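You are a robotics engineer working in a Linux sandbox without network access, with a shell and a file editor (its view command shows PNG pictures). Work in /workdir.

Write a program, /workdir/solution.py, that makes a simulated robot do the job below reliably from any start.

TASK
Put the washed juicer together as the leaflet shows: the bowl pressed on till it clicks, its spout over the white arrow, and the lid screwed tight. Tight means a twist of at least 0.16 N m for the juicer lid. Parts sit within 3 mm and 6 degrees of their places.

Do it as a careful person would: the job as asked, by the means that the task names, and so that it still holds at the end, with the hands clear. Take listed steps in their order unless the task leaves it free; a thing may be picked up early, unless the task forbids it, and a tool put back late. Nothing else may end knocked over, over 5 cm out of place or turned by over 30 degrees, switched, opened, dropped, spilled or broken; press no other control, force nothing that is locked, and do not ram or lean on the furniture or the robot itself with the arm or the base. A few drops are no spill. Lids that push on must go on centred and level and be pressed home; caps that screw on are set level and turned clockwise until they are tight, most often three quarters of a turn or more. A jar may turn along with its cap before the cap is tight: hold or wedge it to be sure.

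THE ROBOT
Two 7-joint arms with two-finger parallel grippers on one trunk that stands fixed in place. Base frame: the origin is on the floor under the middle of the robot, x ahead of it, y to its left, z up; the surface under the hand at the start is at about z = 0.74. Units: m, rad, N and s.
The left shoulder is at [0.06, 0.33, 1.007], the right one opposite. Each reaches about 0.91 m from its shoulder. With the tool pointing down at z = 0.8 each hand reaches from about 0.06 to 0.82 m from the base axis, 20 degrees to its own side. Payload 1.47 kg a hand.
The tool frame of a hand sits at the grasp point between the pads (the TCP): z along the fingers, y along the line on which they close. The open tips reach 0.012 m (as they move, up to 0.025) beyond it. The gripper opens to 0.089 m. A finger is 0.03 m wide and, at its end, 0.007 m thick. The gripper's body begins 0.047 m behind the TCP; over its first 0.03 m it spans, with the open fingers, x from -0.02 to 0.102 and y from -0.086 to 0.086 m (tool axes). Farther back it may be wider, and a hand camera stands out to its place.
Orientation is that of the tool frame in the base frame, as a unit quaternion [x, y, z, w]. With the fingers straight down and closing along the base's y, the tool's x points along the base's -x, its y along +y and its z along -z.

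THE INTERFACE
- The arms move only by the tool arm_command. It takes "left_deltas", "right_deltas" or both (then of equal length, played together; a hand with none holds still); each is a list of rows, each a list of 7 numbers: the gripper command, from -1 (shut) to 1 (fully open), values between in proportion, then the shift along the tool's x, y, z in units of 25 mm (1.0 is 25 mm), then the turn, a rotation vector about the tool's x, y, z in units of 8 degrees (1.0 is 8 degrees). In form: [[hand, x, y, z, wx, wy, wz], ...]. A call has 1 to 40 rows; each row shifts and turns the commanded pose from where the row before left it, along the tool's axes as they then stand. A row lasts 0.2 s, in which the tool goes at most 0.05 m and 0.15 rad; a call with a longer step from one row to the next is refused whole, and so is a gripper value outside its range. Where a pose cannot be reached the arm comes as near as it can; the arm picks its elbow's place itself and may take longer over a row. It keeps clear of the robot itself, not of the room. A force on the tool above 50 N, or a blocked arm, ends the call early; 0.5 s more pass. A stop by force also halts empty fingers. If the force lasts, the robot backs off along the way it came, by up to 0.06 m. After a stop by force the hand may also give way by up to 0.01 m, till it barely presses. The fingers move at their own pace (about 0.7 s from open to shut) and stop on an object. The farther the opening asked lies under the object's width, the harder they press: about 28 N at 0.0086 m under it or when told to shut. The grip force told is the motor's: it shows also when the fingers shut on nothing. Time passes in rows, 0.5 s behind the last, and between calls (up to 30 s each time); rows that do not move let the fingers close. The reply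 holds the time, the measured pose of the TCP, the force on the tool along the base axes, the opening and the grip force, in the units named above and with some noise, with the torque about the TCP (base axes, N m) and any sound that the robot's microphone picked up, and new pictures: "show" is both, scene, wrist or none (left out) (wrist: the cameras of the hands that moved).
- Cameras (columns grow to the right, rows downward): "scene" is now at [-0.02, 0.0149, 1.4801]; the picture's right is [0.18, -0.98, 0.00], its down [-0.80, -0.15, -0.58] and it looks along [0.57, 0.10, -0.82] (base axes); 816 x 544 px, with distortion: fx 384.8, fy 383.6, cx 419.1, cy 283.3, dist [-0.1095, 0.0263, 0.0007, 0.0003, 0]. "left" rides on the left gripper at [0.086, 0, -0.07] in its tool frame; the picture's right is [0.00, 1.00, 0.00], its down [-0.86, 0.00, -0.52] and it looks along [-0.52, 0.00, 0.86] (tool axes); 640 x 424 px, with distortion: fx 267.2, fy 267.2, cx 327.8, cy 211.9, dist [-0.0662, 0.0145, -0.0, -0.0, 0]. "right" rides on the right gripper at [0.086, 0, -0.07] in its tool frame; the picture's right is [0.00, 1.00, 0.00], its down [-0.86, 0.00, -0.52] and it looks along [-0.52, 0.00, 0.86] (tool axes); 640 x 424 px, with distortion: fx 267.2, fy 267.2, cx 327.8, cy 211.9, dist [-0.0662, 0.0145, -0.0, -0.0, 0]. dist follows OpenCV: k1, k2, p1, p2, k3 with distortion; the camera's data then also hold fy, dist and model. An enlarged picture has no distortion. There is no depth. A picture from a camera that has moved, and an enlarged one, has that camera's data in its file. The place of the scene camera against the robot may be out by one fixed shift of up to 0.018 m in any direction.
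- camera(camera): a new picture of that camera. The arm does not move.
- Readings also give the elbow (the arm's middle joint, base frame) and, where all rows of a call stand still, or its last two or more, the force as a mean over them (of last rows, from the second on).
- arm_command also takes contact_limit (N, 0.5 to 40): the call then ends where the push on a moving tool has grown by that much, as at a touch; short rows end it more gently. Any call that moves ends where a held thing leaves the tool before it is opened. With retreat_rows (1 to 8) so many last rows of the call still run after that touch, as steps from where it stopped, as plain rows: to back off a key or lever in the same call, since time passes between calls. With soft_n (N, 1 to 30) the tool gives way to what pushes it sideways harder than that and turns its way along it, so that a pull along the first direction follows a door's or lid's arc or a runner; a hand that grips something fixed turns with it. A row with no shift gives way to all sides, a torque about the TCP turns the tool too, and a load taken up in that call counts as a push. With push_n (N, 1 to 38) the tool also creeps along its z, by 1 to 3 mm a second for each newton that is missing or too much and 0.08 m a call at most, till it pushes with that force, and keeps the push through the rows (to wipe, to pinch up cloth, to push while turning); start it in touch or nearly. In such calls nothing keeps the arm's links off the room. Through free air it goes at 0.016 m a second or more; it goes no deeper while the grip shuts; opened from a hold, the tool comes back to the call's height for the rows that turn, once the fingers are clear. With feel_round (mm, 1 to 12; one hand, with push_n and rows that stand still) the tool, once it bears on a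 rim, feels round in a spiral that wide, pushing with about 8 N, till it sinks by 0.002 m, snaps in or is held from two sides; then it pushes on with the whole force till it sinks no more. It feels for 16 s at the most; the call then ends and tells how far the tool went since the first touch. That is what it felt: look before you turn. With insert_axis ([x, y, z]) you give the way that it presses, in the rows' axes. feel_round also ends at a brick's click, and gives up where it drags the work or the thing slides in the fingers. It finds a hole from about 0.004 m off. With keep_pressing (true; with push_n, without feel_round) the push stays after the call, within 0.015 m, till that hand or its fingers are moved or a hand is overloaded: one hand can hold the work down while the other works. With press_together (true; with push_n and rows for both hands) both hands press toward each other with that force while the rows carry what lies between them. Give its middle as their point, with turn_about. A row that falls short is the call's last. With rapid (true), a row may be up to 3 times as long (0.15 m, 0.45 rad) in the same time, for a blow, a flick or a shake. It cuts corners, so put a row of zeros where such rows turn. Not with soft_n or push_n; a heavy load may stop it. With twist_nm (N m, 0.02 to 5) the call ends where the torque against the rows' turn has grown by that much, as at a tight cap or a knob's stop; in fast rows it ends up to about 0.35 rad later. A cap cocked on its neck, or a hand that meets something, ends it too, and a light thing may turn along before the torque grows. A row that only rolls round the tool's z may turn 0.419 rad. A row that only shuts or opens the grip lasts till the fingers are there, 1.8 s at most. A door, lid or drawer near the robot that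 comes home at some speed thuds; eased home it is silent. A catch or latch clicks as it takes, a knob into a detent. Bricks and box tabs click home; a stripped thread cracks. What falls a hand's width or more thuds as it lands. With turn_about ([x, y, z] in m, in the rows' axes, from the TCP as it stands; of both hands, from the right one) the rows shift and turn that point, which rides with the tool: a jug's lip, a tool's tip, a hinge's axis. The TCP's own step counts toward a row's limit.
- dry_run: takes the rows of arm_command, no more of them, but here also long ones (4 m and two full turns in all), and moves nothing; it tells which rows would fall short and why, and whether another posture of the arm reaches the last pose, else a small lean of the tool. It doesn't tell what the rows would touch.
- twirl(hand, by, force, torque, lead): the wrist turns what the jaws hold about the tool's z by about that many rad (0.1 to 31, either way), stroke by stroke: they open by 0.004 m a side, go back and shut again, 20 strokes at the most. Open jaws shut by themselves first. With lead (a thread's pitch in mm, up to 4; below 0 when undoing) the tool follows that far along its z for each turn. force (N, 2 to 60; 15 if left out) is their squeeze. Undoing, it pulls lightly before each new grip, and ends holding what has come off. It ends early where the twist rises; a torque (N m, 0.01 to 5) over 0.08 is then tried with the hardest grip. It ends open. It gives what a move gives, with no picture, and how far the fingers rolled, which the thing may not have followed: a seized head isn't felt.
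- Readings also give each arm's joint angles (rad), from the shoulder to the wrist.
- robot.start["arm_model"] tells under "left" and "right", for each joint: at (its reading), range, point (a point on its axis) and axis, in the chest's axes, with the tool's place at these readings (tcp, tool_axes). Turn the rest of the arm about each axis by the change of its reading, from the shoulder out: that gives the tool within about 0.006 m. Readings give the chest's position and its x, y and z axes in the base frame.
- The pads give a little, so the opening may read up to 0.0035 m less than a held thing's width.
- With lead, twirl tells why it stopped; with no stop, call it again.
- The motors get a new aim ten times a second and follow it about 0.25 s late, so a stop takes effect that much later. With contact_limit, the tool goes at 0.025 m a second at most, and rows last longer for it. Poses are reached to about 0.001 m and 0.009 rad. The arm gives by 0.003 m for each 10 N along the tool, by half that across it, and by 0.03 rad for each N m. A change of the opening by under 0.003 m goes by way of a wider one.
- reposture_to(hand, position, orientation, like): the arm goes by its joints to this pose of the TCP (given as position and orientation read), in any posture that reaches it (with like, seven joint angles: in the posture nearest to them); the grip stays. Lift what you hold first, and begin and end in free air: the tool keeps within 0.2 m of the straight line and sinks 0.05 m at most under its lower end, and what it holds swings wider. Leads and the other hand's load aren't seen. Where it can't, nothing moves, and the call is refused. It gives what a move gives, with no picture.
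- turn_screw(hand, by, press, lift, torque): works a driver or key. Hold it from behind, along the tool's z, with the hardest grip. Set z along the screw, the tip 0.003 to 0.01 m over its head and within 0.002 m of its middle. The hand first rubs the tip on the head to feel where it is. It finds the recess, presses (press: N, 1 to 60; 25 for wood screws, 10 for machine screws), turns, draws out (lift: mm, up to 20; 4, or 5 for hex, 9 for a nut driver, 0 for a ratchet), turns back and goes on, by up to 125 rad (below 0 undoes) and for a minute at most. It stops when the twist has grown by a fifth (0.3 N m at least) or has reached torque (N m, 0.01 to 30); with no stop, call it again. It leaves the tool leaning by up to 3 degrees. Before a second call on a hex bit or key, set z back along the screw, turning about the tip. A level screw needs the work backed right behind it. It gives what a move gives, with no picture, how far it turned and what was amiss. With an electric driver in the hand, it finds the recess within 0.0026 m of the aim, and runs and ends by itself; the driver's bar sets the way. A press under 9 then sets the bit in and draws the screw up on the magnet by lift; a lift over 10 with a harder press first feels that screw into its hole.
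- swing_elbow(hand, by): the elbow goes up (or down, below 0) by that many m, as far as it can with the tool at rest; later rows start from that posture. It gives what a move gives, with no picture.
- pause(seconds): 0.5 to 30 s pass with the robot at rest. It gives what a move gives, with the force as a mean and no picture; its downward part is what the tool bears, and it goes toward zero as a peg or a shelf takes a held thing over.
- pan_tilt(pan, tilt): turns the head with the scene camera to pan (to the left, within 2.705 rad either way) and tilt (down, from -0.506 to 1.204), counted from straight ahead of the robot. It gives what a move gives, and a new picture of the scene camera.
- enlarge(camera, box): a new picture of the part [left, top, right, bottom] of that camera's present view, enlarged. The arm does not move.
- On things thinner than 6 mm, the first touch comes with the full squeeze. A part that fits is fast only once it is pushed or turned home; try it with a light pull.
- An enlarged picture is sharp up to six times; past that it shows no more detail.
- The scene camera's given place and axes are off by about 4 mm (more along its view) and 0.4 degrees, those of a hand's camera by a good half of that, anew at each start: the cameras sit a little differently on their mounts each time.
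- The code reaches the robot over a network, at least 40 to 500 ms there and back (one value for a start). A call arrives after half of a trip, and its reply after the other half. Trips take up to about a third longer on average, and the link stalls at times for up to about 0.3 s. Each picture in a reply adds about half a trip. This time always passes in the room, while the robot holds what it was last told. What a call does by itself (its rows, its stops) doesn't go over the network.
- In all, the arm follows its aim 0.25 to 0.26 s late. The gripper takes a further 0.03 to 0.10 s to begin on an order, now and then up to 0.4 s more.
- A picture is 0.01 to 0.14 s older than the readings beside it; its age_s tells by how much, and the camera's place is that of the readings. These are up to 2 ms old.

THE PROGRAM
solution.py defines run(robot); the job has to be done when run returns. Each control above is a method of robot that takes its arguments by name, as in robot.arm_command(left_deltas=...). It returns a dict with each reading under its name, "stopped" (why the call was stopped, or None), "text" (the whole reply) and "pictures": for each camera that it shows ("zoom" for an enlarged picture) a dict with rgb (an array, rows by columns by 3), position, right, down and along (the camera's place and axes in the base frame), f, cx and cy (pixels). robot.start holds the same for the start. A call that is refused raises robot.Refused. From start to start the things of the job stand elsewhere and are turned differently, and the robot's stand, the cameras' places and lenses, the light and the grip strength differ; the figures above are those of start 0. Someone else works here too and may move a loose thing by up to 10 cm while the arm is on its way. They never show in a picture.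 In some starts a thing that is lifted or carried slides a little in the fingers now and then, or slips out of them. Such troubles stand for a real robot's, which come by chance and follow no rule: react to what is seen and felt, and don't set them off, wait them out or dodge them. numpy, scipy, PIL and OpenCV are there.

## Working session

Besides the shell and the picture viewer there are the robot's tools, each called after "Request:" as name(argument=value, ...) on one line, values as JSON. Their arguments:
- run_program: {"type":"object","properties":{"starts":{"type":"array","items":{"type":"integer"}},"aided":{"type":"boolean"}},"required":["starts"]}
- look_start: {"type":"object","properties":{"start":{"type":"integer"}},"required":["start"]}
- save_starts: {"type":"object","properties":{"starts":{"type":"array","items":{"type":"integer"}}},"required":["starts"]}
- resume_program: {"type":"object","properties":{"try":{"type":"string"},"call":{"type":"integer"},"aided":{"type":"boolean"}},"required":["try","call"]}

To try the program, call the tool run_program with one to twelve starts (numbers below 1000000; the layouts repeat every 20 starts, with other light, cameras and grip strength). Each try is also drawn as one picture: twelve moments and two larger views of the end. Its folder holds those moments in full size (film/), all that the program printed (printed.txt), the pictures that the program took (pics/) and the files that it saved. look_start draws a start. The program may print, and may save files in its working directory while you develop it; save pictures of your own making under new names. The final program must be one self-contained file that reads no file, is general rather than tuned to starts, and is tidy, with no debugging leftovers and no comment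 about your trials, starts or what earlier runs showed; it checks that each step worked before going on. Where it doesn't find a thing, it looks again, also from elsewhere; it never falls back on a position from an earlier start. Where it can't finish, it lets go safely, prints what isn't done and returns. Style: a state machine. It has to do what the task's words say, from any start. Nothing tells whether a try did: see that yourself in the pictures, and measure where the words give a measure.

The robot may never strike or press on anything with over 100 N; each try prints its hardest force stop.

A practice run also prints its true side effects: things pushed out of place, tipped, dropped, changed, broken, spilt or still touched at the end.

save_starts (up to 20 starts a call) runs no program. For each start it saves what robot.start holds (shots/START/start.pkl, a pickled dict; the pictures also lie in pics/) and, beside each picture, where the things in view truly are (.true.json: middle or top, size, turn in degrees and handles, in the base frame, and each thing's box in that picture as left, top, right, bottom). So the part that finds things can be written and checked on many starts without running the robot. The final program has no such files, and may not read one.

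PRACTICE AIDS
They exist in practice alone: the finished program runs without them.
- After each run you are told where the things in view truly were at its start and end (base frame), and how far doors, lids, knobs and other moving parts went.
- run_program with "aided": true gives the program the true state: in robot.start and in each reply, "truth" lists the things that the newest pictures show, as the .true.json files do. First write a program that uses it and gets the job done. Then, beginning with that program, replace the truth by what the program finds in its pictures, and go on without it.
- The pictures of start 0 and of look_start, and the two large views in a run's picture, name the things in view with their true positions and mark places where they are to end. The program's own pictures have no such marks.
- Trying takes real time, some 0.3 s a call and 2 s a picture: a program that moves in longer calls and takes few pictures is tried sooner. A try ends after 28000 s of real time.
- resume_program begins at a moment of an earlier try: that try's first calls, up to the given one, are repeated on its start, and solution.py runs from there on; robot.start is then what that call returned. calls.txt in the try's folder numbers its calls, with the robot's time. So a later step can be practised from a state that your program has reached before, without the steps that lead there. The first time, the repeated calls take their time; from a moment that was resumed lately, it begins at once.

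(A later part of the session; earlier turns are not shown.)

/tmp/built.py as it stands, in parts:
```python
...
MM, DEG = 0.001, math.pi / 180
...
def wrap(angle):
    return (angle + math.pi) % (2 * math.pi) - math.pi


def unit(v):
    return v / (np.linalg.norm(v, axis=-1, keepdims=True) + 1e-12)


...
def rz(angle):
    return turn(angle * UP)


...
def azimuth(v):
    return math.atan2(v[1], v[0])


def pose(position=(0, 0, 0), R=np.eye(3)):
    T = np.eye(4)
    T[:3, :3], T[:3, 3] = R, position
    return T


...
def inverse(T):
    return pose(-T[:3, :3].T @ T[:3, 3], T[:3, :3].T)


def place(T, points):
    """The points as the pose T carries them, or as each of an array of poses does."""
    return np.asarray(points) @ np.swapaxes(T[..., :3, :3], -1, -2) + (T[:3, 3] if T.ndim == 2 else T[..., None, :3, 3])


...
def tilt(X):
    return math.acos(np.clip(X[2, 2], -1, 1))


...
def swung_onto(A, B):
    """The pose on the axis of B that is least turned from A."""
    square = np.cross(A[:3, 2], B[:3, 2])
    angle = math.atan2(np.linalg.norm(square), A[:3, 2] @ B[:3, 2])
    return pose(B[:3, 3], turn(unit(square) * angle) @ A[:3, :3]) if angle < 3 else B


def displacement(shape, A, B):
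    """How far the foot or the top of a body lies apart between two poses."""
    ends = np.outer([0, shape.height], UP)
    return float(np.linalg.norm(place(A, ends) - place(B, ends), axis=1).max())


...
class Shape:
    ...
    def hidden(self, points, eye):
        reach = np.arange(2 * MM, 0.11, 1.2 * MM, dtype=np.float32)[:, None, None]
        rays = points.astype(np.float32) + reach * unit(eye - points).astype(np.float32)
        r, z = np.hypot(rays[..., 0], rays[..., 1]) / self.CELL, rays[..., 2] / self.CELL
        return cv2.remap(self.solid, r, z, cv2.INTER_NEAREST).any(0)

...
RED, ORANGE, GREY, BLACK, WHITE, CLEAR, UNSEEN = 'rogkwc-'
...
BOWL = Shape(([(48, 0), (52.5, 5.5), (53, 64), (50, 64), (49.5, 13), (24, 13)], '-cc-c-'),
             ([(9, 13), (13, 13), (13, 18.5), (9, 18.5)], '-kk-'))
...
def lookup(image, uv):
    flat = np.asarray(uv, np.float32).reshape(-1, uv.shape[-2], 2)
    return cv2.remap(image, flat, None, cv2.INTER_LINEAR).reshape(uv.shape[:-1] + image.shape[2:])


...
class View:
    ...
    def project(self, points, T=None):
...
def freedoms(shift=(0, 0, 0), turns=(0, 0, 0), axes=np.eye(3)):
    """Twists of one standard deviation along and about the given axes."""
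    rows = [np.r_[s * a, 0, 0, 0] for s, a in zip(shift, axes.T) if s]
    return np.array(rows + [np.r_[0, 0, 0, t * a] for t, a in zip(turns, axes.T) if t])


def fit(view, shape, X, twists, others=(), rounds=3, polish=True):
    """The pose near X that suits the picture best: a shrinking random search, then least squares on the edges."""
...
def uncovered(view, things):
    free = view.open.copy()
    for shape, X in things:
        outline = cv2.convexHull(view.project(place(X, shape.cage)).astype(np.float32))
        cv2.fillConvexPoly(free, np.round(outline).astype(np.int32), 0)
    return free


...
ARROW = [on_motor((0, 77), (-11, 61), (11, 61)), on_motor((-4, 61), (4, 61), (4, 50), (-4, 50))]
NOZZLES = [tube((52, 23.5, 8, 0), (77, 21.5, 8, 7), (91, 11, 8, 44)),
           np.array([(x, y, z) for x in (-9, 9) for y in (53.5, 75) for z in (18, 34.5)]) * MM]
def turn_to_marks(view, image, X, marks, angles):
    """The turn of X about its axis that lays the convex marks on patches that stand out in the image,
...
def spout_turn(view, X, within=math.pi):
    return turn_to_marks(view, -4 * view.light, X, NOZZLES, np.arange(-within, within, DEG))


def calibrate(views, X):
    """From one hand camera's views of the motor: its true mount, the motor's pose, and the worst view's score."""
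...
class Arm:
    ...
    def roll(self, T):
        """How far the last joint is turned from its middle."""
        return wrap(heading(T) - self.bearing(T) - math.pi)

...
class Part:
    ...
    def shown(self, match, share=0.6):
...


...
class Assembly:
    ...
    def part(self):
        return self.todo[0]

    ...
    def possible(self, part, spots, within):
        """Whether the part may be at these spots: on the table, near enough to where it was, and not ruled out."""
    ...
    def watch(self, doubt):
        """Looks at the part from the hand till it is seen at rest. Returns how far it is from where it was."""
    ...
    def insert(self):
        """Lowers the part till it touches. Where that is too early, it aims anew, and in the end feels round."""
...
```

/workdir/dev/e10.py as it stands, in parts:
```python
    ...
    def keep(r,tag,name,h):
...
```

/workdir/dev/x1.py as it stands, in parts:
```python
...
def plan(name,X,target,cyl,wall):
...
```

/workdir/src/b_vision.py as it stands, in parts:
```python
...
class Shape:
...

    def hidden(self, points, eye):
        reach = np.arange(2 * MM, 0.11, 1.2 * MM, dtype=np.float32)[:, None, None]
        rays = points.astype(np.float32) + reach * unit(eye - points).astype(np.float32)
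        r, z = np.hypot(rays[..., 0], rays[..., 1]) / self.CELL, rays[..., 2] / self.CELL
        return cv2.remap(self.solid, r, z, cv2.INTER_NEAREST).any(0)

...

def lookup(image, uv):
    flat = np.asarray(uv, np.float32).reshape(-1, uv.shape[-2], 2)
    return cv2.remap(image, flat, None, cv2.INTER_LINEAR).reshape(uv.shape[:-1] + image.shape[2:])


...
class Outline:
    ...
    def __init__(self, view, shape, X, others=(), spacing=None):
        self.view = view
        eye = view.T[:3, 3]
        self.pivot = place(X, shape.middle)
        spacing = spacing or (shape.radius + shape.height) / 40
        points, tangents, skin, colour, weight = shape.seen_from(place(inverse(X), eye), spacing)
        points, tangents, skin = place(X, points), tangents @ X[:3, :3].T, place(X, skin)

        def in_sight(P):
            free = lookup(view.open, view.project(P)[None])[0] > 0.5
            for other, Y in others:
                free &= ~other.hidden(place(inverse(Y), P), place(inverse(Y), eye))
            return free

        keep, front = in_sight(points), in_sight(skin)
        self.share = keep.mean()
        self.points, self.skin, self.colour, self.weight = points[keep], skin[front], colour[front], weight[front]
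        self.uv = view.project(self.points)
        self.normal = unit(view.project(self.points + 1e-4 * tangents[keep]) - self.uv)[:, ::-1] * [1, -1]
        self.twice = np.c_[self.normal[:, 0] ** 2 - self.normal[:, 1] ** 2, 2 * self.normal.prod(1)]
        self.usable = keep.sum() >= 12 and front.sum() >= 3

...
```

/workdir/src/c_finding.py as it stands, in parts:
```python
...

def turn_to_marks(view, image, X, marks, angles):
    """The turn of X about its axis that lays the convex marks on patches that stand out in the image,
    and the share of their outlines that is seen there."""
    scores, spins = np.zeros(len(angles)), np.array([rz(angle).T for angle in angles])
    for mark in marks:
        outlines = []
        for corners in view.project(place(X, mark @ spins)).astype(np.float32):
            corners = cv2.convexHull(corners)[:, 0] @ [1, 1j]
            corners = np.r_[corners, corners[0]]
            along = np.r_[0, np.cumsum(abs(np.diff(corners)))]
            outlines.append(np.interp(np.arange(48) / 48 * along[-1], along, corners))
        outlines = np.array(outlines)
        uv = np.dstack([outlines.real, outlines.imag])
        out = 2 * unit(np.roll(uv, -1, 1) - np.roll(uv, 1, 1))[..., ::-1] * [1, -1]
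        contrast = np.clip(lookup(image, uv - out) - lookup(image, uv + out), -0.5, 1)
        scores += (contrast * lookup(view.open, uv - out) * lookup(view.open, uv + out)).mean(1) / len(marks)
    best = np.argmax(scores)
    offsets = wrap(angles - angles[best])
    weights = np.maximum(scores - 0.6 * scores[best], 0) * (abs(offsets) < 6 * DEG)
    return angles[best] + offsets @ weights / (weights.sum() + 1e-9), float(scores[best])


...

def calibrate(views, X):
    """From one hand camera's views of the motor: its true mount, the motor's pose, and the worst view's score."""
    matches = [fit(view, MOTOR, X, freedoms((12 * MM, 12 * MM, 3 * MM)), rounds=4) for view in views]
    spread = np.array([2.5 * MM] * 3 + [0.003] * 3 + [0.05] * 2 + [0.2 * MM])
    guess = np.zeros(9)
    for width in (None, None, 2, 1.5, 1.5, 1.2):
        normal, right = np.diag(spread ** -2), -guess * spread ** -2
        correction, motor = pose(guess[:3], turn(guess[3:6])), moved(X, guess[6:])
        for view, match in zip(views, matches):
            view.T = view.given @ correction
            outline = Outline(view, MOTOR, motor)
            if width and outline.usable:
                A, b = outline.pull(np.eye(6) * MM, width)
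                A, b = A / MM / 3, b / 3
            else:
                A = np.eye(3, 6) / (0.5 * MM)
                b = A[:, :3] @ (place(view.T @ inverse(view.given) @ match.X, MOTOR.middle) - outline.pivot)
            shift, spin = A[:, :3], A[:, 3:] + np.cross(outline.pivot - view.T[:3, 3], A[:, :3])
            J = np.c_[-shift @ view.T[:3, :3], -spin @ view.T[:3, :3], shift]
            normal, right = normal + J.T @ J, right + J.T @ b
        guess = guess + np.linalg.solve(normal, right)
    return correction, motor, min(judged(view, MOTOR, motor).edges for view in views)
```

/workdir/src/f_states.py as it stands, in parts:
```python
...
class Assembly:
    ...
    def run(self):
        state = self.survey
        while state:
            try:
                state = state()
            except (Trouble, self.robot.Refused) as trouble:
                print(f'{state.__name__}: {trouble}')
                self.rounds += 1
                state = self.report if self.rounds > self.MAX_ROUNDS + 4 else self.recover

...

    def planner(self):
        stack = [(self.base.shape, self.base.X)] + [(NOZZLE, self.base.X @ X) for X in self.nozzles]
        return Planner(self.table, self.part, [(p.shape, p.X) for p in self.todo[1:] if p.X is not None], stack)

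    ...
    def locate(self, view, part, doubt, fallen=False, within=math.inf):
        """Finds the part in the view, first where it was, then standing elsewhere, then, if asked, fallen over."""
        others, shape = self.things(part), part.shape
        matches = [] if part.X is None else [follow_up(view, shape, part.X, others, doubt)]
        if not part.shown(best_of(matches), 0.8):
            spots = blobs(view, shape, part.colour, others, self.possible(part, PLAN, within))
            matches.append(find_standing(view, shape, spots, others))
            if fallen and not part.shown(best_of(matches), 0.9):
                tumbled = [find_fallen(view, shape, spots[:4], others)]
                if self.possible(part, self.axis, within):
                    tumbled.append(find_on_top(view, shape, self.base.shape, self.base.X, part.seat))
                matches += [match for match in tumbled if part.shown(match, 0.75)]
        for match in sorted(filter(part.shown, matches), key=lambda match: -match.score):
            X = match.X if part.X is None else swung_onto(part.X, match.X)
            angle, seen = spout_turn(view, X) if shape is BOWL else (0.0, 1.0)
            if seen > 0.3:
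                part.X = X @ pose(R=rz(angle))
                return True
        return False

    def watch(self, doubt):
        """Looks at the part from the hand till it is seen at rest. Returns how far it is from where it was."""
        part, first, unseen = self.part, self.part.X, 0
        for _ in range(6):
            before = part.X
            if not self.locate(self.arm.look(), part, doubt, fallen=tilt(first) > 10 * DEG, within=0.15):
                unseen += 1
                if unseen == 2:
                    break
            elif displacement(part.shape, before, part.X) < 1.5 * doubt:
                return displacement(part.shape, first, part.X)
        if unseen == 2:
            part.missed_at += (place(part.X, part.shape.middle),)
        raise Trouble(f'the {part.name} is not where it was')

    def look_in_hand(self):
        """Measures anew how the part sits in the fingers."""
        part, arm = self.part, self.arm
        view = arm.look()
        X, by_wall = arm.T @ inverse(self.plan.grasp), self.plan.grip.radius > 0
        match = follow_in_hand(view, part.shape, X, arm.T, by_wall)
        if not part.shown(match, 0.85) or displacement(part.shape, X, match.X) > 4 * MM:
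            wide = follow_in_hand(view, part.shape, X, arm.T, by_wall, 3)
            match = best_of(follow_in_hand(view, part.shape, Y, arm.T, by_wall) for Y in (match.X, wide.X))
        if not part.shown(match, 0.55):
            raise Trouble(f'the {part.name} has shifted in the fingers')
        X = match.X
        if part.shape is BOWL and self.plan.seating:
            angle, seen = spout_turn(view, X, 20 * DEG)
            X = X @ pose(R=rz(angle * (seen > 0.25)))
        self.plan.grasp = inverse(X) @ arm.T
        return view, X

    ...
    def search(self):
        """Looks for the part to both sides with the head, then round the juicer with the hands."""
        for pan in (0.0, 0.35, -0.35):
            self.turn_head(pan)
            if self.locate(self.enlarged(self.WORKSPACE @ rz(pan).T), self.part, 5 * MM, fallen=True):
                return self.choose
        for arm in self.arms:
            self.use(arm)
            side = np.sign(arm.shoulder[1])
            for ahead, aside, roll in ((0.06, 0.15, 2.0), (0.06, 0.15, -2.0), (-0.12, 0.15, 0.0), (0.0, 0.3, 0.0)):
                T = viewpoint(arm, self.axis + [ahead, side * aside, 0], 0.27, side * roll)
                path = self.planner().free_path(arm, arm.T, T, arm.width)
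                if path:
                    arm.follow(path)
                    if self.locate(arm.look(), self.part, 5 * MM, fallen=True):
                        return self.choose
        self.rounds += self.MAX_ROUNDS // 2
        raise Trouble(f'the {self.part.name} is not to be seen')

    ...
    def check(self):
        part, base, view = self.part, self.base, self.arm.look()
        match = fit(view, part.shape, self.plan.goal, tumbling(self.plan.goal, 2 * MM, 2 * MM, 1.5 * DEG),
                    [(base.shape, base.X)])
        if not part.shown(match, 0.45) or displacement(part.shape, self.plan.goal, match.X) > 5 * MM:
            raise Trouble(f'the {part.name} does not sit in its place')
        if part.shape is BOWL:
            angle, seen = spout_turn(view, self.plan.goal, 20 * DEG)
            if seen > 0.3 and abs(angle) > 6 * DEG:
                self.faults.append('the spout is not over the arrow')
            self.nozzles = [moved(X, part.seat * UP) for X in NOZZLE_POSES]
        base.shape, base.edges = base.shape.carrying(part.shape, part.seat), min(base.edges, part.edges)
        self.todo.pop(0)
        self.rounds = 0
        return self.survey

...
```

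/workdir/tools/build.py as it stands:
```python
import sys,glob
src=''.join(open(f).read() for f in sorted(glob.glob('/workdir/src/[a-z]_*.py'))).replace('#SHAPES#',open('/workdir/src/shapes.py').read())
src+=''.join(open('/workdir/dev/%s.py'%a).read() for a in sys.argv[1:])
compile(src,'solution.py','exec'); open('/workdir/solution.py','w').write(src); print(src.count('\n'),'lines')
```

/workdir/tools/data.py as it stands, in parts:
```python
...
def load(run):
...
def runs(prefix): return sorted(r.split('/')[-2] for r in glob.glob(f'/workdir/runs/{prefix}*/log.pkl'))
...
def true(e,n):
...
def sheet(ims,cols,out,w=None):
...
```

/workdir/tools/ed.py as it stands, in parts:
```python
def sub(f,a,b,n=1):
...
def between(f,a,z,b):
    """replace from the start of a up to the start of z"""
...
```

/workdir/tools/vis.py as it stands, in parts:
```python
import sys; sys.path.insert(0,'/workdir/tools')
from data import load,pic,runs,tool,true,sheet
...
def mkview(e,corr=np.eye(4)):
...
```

```bash
cd /workdir; cat > /tmp/e4.py <<'E'
import sys; sys.path.insert(0,'/workdir/tools')
from ed import *
sub('a','''    def hidden(self, points, eye):
''','''    def hidden(self, points, eye):
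        if not len(points):
            return np.zeros(0, bool)
''')
sub('b','''def lookup(image, uv):
''','''def lookup(image, uv):
    if not uv.size:
        return np.zeros(uv.shape[:-1] + image.shape[2:])
''')
sub('b','self.share = keep.mean()','self.share = keep.sum() / max(len(keep), 1)')
between('f','                matches += [match for match in tumbled','    def watch(','''                matches += [match for match in tumbled if part.shown(match, 0.75)
                            and self.possible(part, place(match.X, shape.middle), within)]
        for match in sorted(filter(part.shown, matches), key=lambda match: -match.score):
            X = match.X if part.X is None else swung_onto(part.X, match.X)
            angle, seen = spout_turn(view, X) if shape is BOWL else (0.0, 1.0)
            if seen > 0.3 or (part.X is not None and displacement(shape, part.X, X) < 5 * MM):
                part.X = X @ pose(R=rz(angle * (seen > 0.3)))
                return True
        return False

''')
sub('f','''        if unseen == 2:
            part.missed_at''','''        if unseen == 2 and tilt(first) > 10 * DEG:
            part.missed_at''')
sub('f','''        self.rounds += self.MAX_ROUNDS // 2
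''','''        self.part.missed_at = ()
        self.rounds += self.MAX_ROUNDS // 2
''')
sub('f',"except (Trouble, self.robot.Refused) as trouble:","except (Trouble, self.robot.Refused, cv2.error, np.linalg.LinAlgError) as trouble:")
E
python3 /tmp/e4.py; python3 tools/build.py wrap
cat > /tmp/sp.py <<'E'
import sys; sys.path.insert(0,'/workdir/tools')
from vis import *
for r in runs('035')+runs('031')+runs('034')+runs('033'):
    L=load(r); out=[]
    for e in L:
        if e['name']=='bowl' and 'X' in e and e['tag'] in('approach','close_in','take_hold','align','check') and e['truth']['bowl']['tilt']<3 and any('bowl' in s for s in e['seen']):
            v,rgb=mkview(e,e['corr'][e['cam']]); X=true(e,'bowl')@pose(R=rz(-math.pi/2))
            m=fit(v,BOWL,X,freedoms((2*MM,2*MM,1*MM)))
            a,s=spout_turn(v,m.X,math.pi if e['tag'] in('approach','close_in') else 20*DEG)
            out.append('%s%.0f/%.0f'%(e['tag'][:2] if e['tag']!='approach' else 'AP',a/DEG,s*100))
    print(r[2:],' '.join(out[:9]))
E
python3 /tmp/sp.py
```

```text
1614 lines
5_start14 AP-1/97 cl-1/93 cl-1/89 ta-1/87 al-0/83 al-1/86 ch-0/99
5_start15 AP-0/65 cl0/63 cl0/56 ta1/64 al1/36 al2/28 al1/46 ch0/84
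5_start16 AP1/79 cl1/79 cl1/63 ta1/81 al0/56 al0/69 al0/87 ch0/87
5_start17 AP-1/77 cl-1/58 cl-0/56 ta0/61 al-0/58 al-0/67 al0/67 ch-0/57
5_start18 AP-0/96 cl1/56 cl1/56 AP0/90 cl0/80 cl-0/63 ta1/61 al-0/45 al0/50
5_start19 AP-0/63 cl-0/63 cl0/61 ta-0/61 al1/39 al0/49 al0/76 ch-0/95
5_start40 AP-0/95 cl-0/92 cl0/93 ta0/48 al0/34 al-0/36 al0/38 ch-0/44
5_start43 AP-1/96 cl-1/86 cl-0/67 ta0/50 al0/31 al-0/49 al0/52 ch-0/73
5_start45 AP-0/58 cl0/34 cl0/26 cl0/26 AP-0/54 cl-0/48 cl-0/23 cl-0/23 AP-3/77
5_start51 AP0/83 cl0/72 cl0/71 ta-0/54 al1/33 al-15/32 ch1/52
1_start10 AP-0/73 cl0/78 cl0/73 ta1/73 al0/75 al-1/49 al-0/40 ch0/49
1_start12 AP0/92 cl0/92 cl0/90 ta0/51 al-1/48 al-0/48 al0/49 ch-0/93
1_start2 AP-0/49 cl-0/44 cl-0/45 AP-0/49 cl-0/55 cl-0/55 ta0/54 al1/39 al-0/35
1_start6 AP-1/97 cl-0/88 cl-0/75 ta0/53 al0/37 al-0/44 al-0/50 ch-0/82
1_start8 AP-0/93 cl-0/93 cl-0/86 ta0/51 AP-1/94 cl-1/92 cl-1/87 ta-1/51 al0/36
1_start9 AP-0/99 cl-1/99 cl-1/91 ta-0/89 al-1/66 al-0/87 al-1/91 ch-1/100
4_start0 AP-0/94 cl-0/93 cl0/89 ta0/51 al0/79 al-0/80 al-1/79 ch-0/84
4_start11 AP-0/77 cl-0/63 cl-0/67 ta-1/51 AP-1/93 cl-1/88 cl-1/76 ta-0/49 al-0/46
4_start3 AP0/96 cl0/81 cl1/64 ta-0/60 AP1/77 cl0/77 cl0/73 ta0/50 al0/41
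4_start5 AP-0/63 cl0/40 cl0/31 ta-0/28 AP-1/96 cl-0/68 cl0/64 ta-0/60 al-0/59
3_start1 AP1/89 cl0/53 cl1/53 ta0/65 AP-0/97 cl0/89 cl0/76 ta0/60 al0/59
3_start13 AP0/74 cl0/69 cl-0/48 ta-0/46 AP1/63 cl1/63 cl1/57 ta1/65 al0/30
3_start4 AP-0/96 cl-0/63 cl0/58 ta-0/54 AP-0/93 cl-0/93 cl-0/89 ta-1/51 al-0/44
3_start7 AP-1/89 cl-1/79 cl-1/64 ta-1/54 AP-0/92 cl-0/89 cl-0/86 ta-0/48 al0/42Traceback (most recent call last):
  File "/tmp/e4.py", line 3, in <module>
    sub('a','''    def hidden(self, points, eye):
    ~~~^^^^^^^^^^^^^^^^^^^^^^^^^^^^^^^^^^^^^^^^^^
    ''','''    def hidden(self, points, eye):
    ^^^^^^^^^^^^^^^^^^^^^^^^^^^^^^^^^^^^^^^^^
            if not len(points):
            ^^^^^^^^^^^^^^^^^^^
                return np.zeros(0, bool)
                ^^^^^^^^^^^^^^^^^^^^^^^^
    ''')
    ^^^^
  File "/workdir/tools/ed.py", line 3, in sub
    s=open(f).read(); assert s.count(a)>=1,(f,a); assert n!=1 or s.count(a)==1,(f,a,s.count(a)); open(f,'w').write(s.replace(a,b))
                             ^^^^^^^^^^^^^
AssertionError: ('/workdir/src/a_geometry.py', '    def hidden(self, points, eye):\n')
```

```bash
cd /workdir; sed -i "s/^sub('a','''    def hidden/sub('b','''    def hidden/" /tmp/e4.py; python3 /tmp/e4.py; python3 tools/build.py wrap; grep -n -E "bowl" runs/035_start51/trace.txt | cut -c1-150 | head -20; grep -A8 "carry    bowl" runs/035_start51/trace.txt | cut -c1-150
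cat > /tmp/sp2.py <<'E'
import sys; sys.path.insert(0,'/workdir/tools')
from vis import *
L=load('035_start51'); ims=[]
for e in L:
    if e['name']=='bowl' and e['tag'] in('align','check'):
        v,rgb=mkview(e,e['corr'][e['cam']]); X=true(e,'bowl')@pose(R=rz(-math.pi/2))
        m=fit(v,BOWL,X,freedoms((2*MM,2*MM,1*MM))); im=rgb[...,::-1].copy()
        print(e['n'],e['truth']['bowl']['yaw'],e['truth']['bowl']['centre'],spout_turn(v,m.X,20*DEG),spout_turn(v,m.X,3*DEG),e['seen'])
        for N in NOZZLES: cv2.polylines(im,[cv2.convexHull(v.project(place(m.X,N)).astype(np.int32))],True,(0,255,255),1)
        ims.append(im)
sheet(ims,2,'/tmp/a.png')
E
python3 /tmp/sp2.py | cut -c1-200
```

```text
1620 lines
1:  4    8.4 survey   bowl   l at [703 157 772] t0 err [-13.7  -5.9   0.3] t0 yaw 0.5 (1.6s)
2:  5    8.4 read_arr bowl   l at [703 157 772] t0 err [-13.7  -5.9   0.3] t0 yaw 0.5 motor [665.3 -80.  740. ] 0.5 (0.1s)
3: 19   49.9 calibrat bowl   r at [703 157 772] t0 err [-13.7  -5.9   0.3] t0 yaw 0.5 motor [669.9 -75.6 739.9] 0.5 (0.7s)
4: 23   61.5 survey   bowl   r at [715 164 772] t0 err [-1.2  1.5  0.2] t0 yaw 0.5 leaflet 0.866 edge 0.416 front 0.516 (0.5s)
5: 24   61.5 choose   bowl   l at [715 164 772] t0 plan c0.7 seat1 lam20 lean 20/20 roll -1.0/1.2 goal [ 0.67 -0.08  0.82] t0 (0.1s)
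6: 26   67.2 approach bowl   l at [717 163 772] t0 err [0.8 0.8 0.3] t0 yaw 0.1 (0.1s)
7: 31   75.3 close_in bowl   l at [717 163 772] t0 err [ 0.3  0.9 -0.1] t0 yaw 0.1 (0.3s)
8: 34   78.6 take_hol bowl   l at [718 164 782] t0 err [-0.6 -0.   8.6] t1 yaw 0.2 w 5.2 over -75.4 (0.1s)
9: 36   83.2 carry    bowl   l at [ 614 -111  912] t0 w 4.0 over 55.0 (0.0s)
13: 43   91.0 align    bowl   l at [670 -74 868] t0 w 4.0 over 11.0 (0.5s)
15: 44   92.8 insert   bowl   l at [670 -75 856] t0 w 4.0 over -0.6 (0.0s)
16: 44   92.8 press_bo bowl   l at [670 -75 856] t0 w 4.0 over -0.6 (0.0s)
17: 46   95.5 release  bowl   l at [718 164 773] t0 (0.0s)
18: 47   95.5 check    bowl   l (0.1s)
 36   83.2 carry    bowl   l at [ 614 -111  912] t0 w 4.0 over 55.0 (0.0s)
 37   83.2     in hand err [-0.5  2.  -1.4] tilt 3.8/4
 39   85.9     in hand err [-0.2  1.8  0.4] tilt 0.0/1
 42   89.8     in hand err [0.3 1.6 0.3] tilt 0.0/1
 43   91.0 align    bowl   l at [670 -74 868] t0 w 4.0 over 11.0 (0.5s)
 44   92.8     .. arm_command ['heard: snap'] stopped in row 4 (left hand): the force on the tool changed by as much as was asked; the commanded pose 
 44   92.8 insert   bowl   l at [670 -75 856] t0 w 4.0 over -0.6 (0.0s)
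 44   92.8 press_bo bowl   l at [670 -75 856] t0 w 4.0 over -0.6 (0.0s)
 46   95.5 release  bowl   l at [718 164 773] t0 (0.0s)
37 -92.0 [0.588, -0.124, 0.902] (np.float64(0.0073225625534227195), 0.3653711583465338) (np.float64(0.007322562553422206), 0.3653711583465338) ['juicer sieve', 'juicer auger', 'juicer pusher', 'juicer
39 -90.0 [0.649, -0.084, 0.909] (np.float64(0.01542179970367227), 0.33125820755958557) (np.float64(0.015421799703671728), 0.33125820755958557) ['juicer sieve', 'juicer auger', 'juicer pusher', 'juicer
42 -90.0 [0.647, -0.084, 0.87] (np.float64(-0.2554461815570146), 0.318413098808378) (np.float64(0.0056200701586983735), 0.30647193267941475) ['juicer sieve', 'juicer auger', 'juicer pusher', 'juicer b
47 -90.0 [0.649, -0.086, 0.857] (np.float64(0.008880591659783088), 0.5154496878385544) (np.float64(0.008880591659782546), 0.5154496878385544) ['juicer sieve', 'juicer auger', 'juicer pusher', 'juicer 
```

View /tmp/a.png

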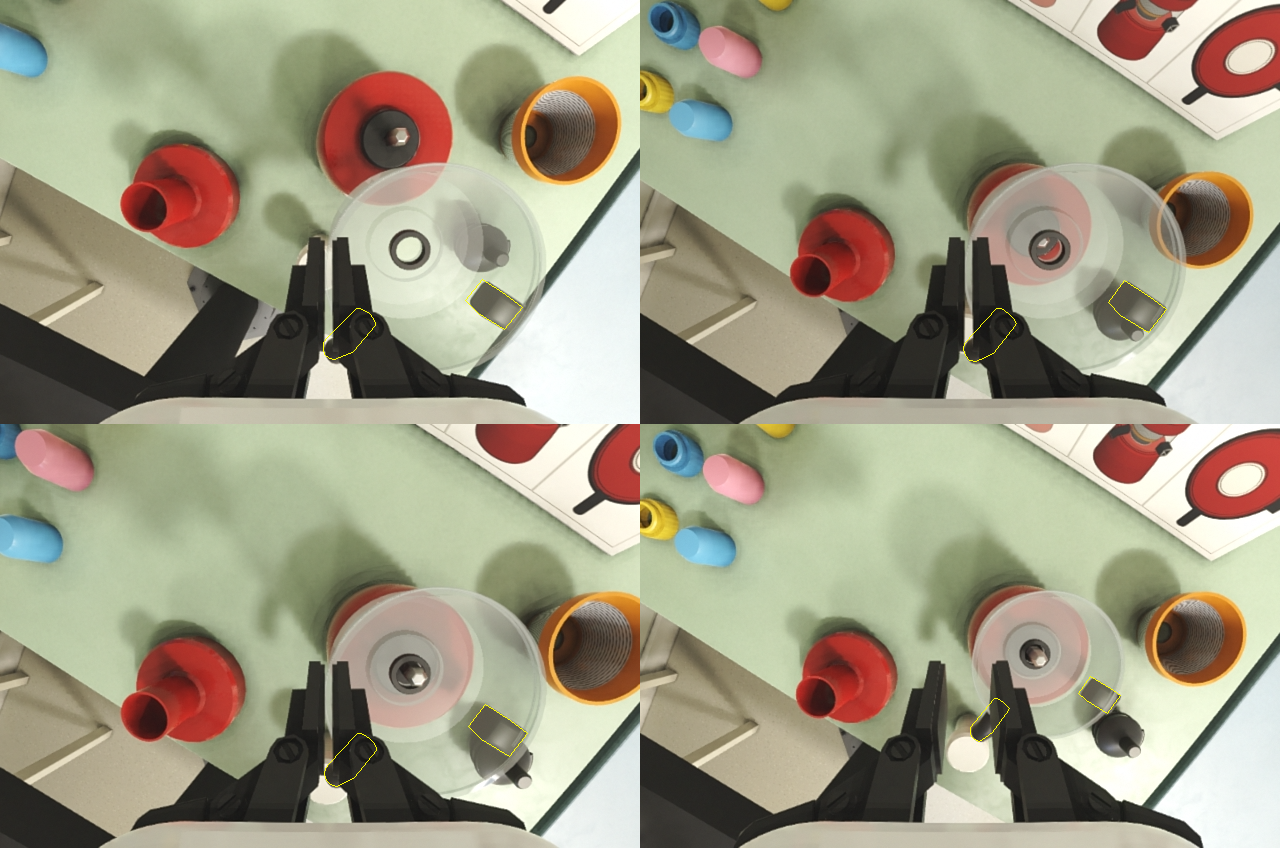

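```bash
cd /workdir; cat > /tmp/e5.py <<'E'
import sys; sys.path.insert(0,'/workdir/tools')
from ed import *
between('c','def turn_to_marks(','def calibrate(','''def turn_to_marks(view, image, X, marks, angles, others=(), belief=1.0):
    """The turn of X about its axis that lays the convex marks on patches that stand out in the image,
    and the share of their outlines that is seen there. Belief weighs the angles beforehand."""
    scores, spins, free = np.zeros(len(angles)), np.array([rz(angle).T for angle in angles]), uncovered(view, others)
    for mark in marks:
        outlines = []
        for corners in view.project(place(X, mark @ spins)).astype(np.float32):
            corners = cv2.convexHull(corners)[:, 0] @ [1, 1j]
            corners = np.r_[corners, corners[0]]
            along = np.r_[0, np.cumsum(abs(np.diff(corners)))]
            outlines.append(np.interp(np.arange(48) / 48 * along[-1], along, corners))
        outlines = np.array(outlines)
        uv = np.dstack([outlines.real, outlines.imag])
        out = 2 * unit(np.roll(uv, -1, 1) - np.roll(uv, 1, 1))[..., ::-1] * [1, -1]
        contrast = np.clip(lookup(image, uv - out) - lookup(image, uv + out), -0.5, 1)
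        scores += (contrast * lookup(free, uv - out) * lookup(free, uv + out)).mean(1) / len(marks)
    best = np.argmax(scores * belief)
    offsets = wrap(angles - angles[best])
    weights = np.maximum(scores - 0.6 * scores[best], 0) * (abs(offsets) < 6 * DEG)
    return angles[best] + offsets @ weights / (weights.sum() + 1e-9), float(scores[best])


def arrow_turn(view, X):
    toward = azimuth(place(inverse(X), view.T[:3, 3]))
    return turn_to_marks(view, 1.5 * view.colours[WHITE], X, ARROW, toward + np.arange(-70, 70, 0.5) * DEG)


def spout_turn(view, X, others=(), doubt=math.inf):
    """How far the bowl's spout is turned from the x axis of X, where it should be within about that doubt."""
    angles = np.arange(-180, 180) * DEG
    angles = angles[abs(angles) < 2 * doubt]
    return turn_to_marks(view, -4 * view.light, X, NOZZLES, angles, others, np.exp(-0.5 * (angles / doubt) ** 2))


''')
between('f','''            angle, seen = spout_turn(view, X) if shape is BOWL''','    def watch(','''            stayed = part.X is not None and displacement(shape, part.X, X) < 5 * MM
            angle, seen = spout_turn(view, X, self.loose(), 30 * DEG if stayed else math.inf) if shape is BOWL else (0, 1)
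            if seen > 0.3 or stayed:
                part.X = X @ pose(R=rz(angle * (seen > 0.3)))
                return True
        return False

''')
sub('f','spout_turn(view, X, 20 * DEG)','spout_turn(view, X, self.loose(), 12 * DEG)')
sub('f','spout_turn(view, self.plan.goal, 20 * DEG)','spout_turn(view, self.plan.goal, self.loose(), 12 * DEG)')
sub('f','''    def planner(self):''','''    def loose(self):
        """The parts whose turn is still to come."""
        return [(p.shape, p.X) for p in self.todo[1:] if p.X is not None]

    def planner(self):''')
sub('f',"[(p.shape, p.X) for p in self.todo[1:] if p.X is not None], stack)","self.loose(), stack)")
E
python3 /tmp/e5.py; python3 tools/build.py wrap
sed -i "s/a,s=spout_turn(v,m.X,math.pi if e\['tag'\] in('approach','close_in') else 20\*DEG)/a,s=spout_turn(v,m.X,[(SH[k],Y) for k,Y in e['X'].items() if k not in('motor','bowl') and Y is not None],math.inf if e['tag']=='approach' else 30*DEG if e['tag']=='close_in' else 12*DEG)/" /tmp/sp.py; python3 /tmp/sp.py
```

```text
1628 lines
5_start14 AP-1/97 cl-1/93 cl-1/89 ta-1/87 al-0/59 al-1/73 ch-0/99
5_start15 AP-0/65 cl0/63 cl0/56 ta1/64 al1/27 al2/28 al1/43 ch0/73
5_start16 AP1/79 cl1/79 cl1/63 ta1/81 al0/54 al0/69 al0/87 ch0/87
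5_start17 AP-1/77 cl-1/58 cl-0/56 ta0/61 al-0/58 al-0/67 al0/67 ch-0/57
5_start18 AP-0/96 cl1/56 cl1/56 AP0/90 cl0/80 cl-0/63 ta1/61 al-0/45 al0/49
5_start19 AP-0/63 cl-0/63 cl0/61 ta-0/61 al1/39 al0/53 al0/76 ch-0/95
5_start40 AP-0/95 cl-0/92 cl0/93 ta0/48 al0/26 al-0/36 al0/37 ch-0/44
5_start43 AP-1/96 cl-1/86 cl-0/67 ta0/50 al0/28 al-0/49 al0/52 ch-0/67
5_start45 AP-0/58 cl0/34 cl0/26 cl0/26 AP-0/54 cl-0/48 cl-0/23 cl-0/23 AP-3/77
5_start51 AP0/83 cl0/72 cl0/71 ta-0/54 al1/32 al0/28 ch0/37
1_start10 AP-0/73 cl0/78 cl0/73 ta1/73 al0/69 al-1/31 al-0/28 ch0/27
1_start12 AP0/92 cl0/92 cl0/90 ta0/51 al-1/48 al-0/48 al0/49 ch-0/93
1_start2 AP-0/49 cl-0/44 cl-0/45 AP-0/49 cl-0/55 cl-0/55 ta0/54 al-0/25 al0/24
1_start6 AP-1/97 cl-0/88 cl-0/75 ta0/53 al0/38 al-0/42 al-0/46 ch-0/75
1_start8 AP-0/93 cl-0/93 cl-0/86 ta0/51 AP-1/94 cl-1/92 cl-1/87 ta-1/51 al-0/40
1_start9 AP-0/99 cl-1/99 cl-1/91 ta-0/89 al-1/60 al-0/79 al-1/91 ch-1/100
4_start0 AP-0/94 cl-0/93 cl0/89 ta0/51 al0/79 al-0/80 al-1/75 ch-0/84
4_start11 AP-0/77 cl-0/63 cl-0/67 ta-1/51 AP-1/93 cl-1/88 cl-1/76 ta-0/49 al-0/46
4_start3 AP0/96 cl0/81 cl1/64 ta-0/60 AP1/77 cl0/77 cl0/73 ta0/50 al0/41
4_start5 AP-0/63 cl0/40 cl0/31 ta-0/28 AP-1/96 cl-0/68 cl0/64 ta-0/60 al-0/42
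3_start1 AP1/89 cl0/53 cl1/53 ta0/65 AP-0/97 cl0/89 cl0/76 ta0/60 al0/51
3_start13 AP0/74 cl0/69 cl-0/48 ta-0/46 AP1/63 cl1/63 cl1/57 ta1/65 al0/25
3_start4 AP-0/96 cl-0/63 cl0/58 ta-0/54 AP-0/93 cl-0/93 cl-0/89 ta-1/51 al-0/44
3_start7 AP-1/89 cl-1/79 cl-1/64 ta-1/54 AP-0/92 cl-0/89 cl-0/86 ta-0/48 al0/42
```

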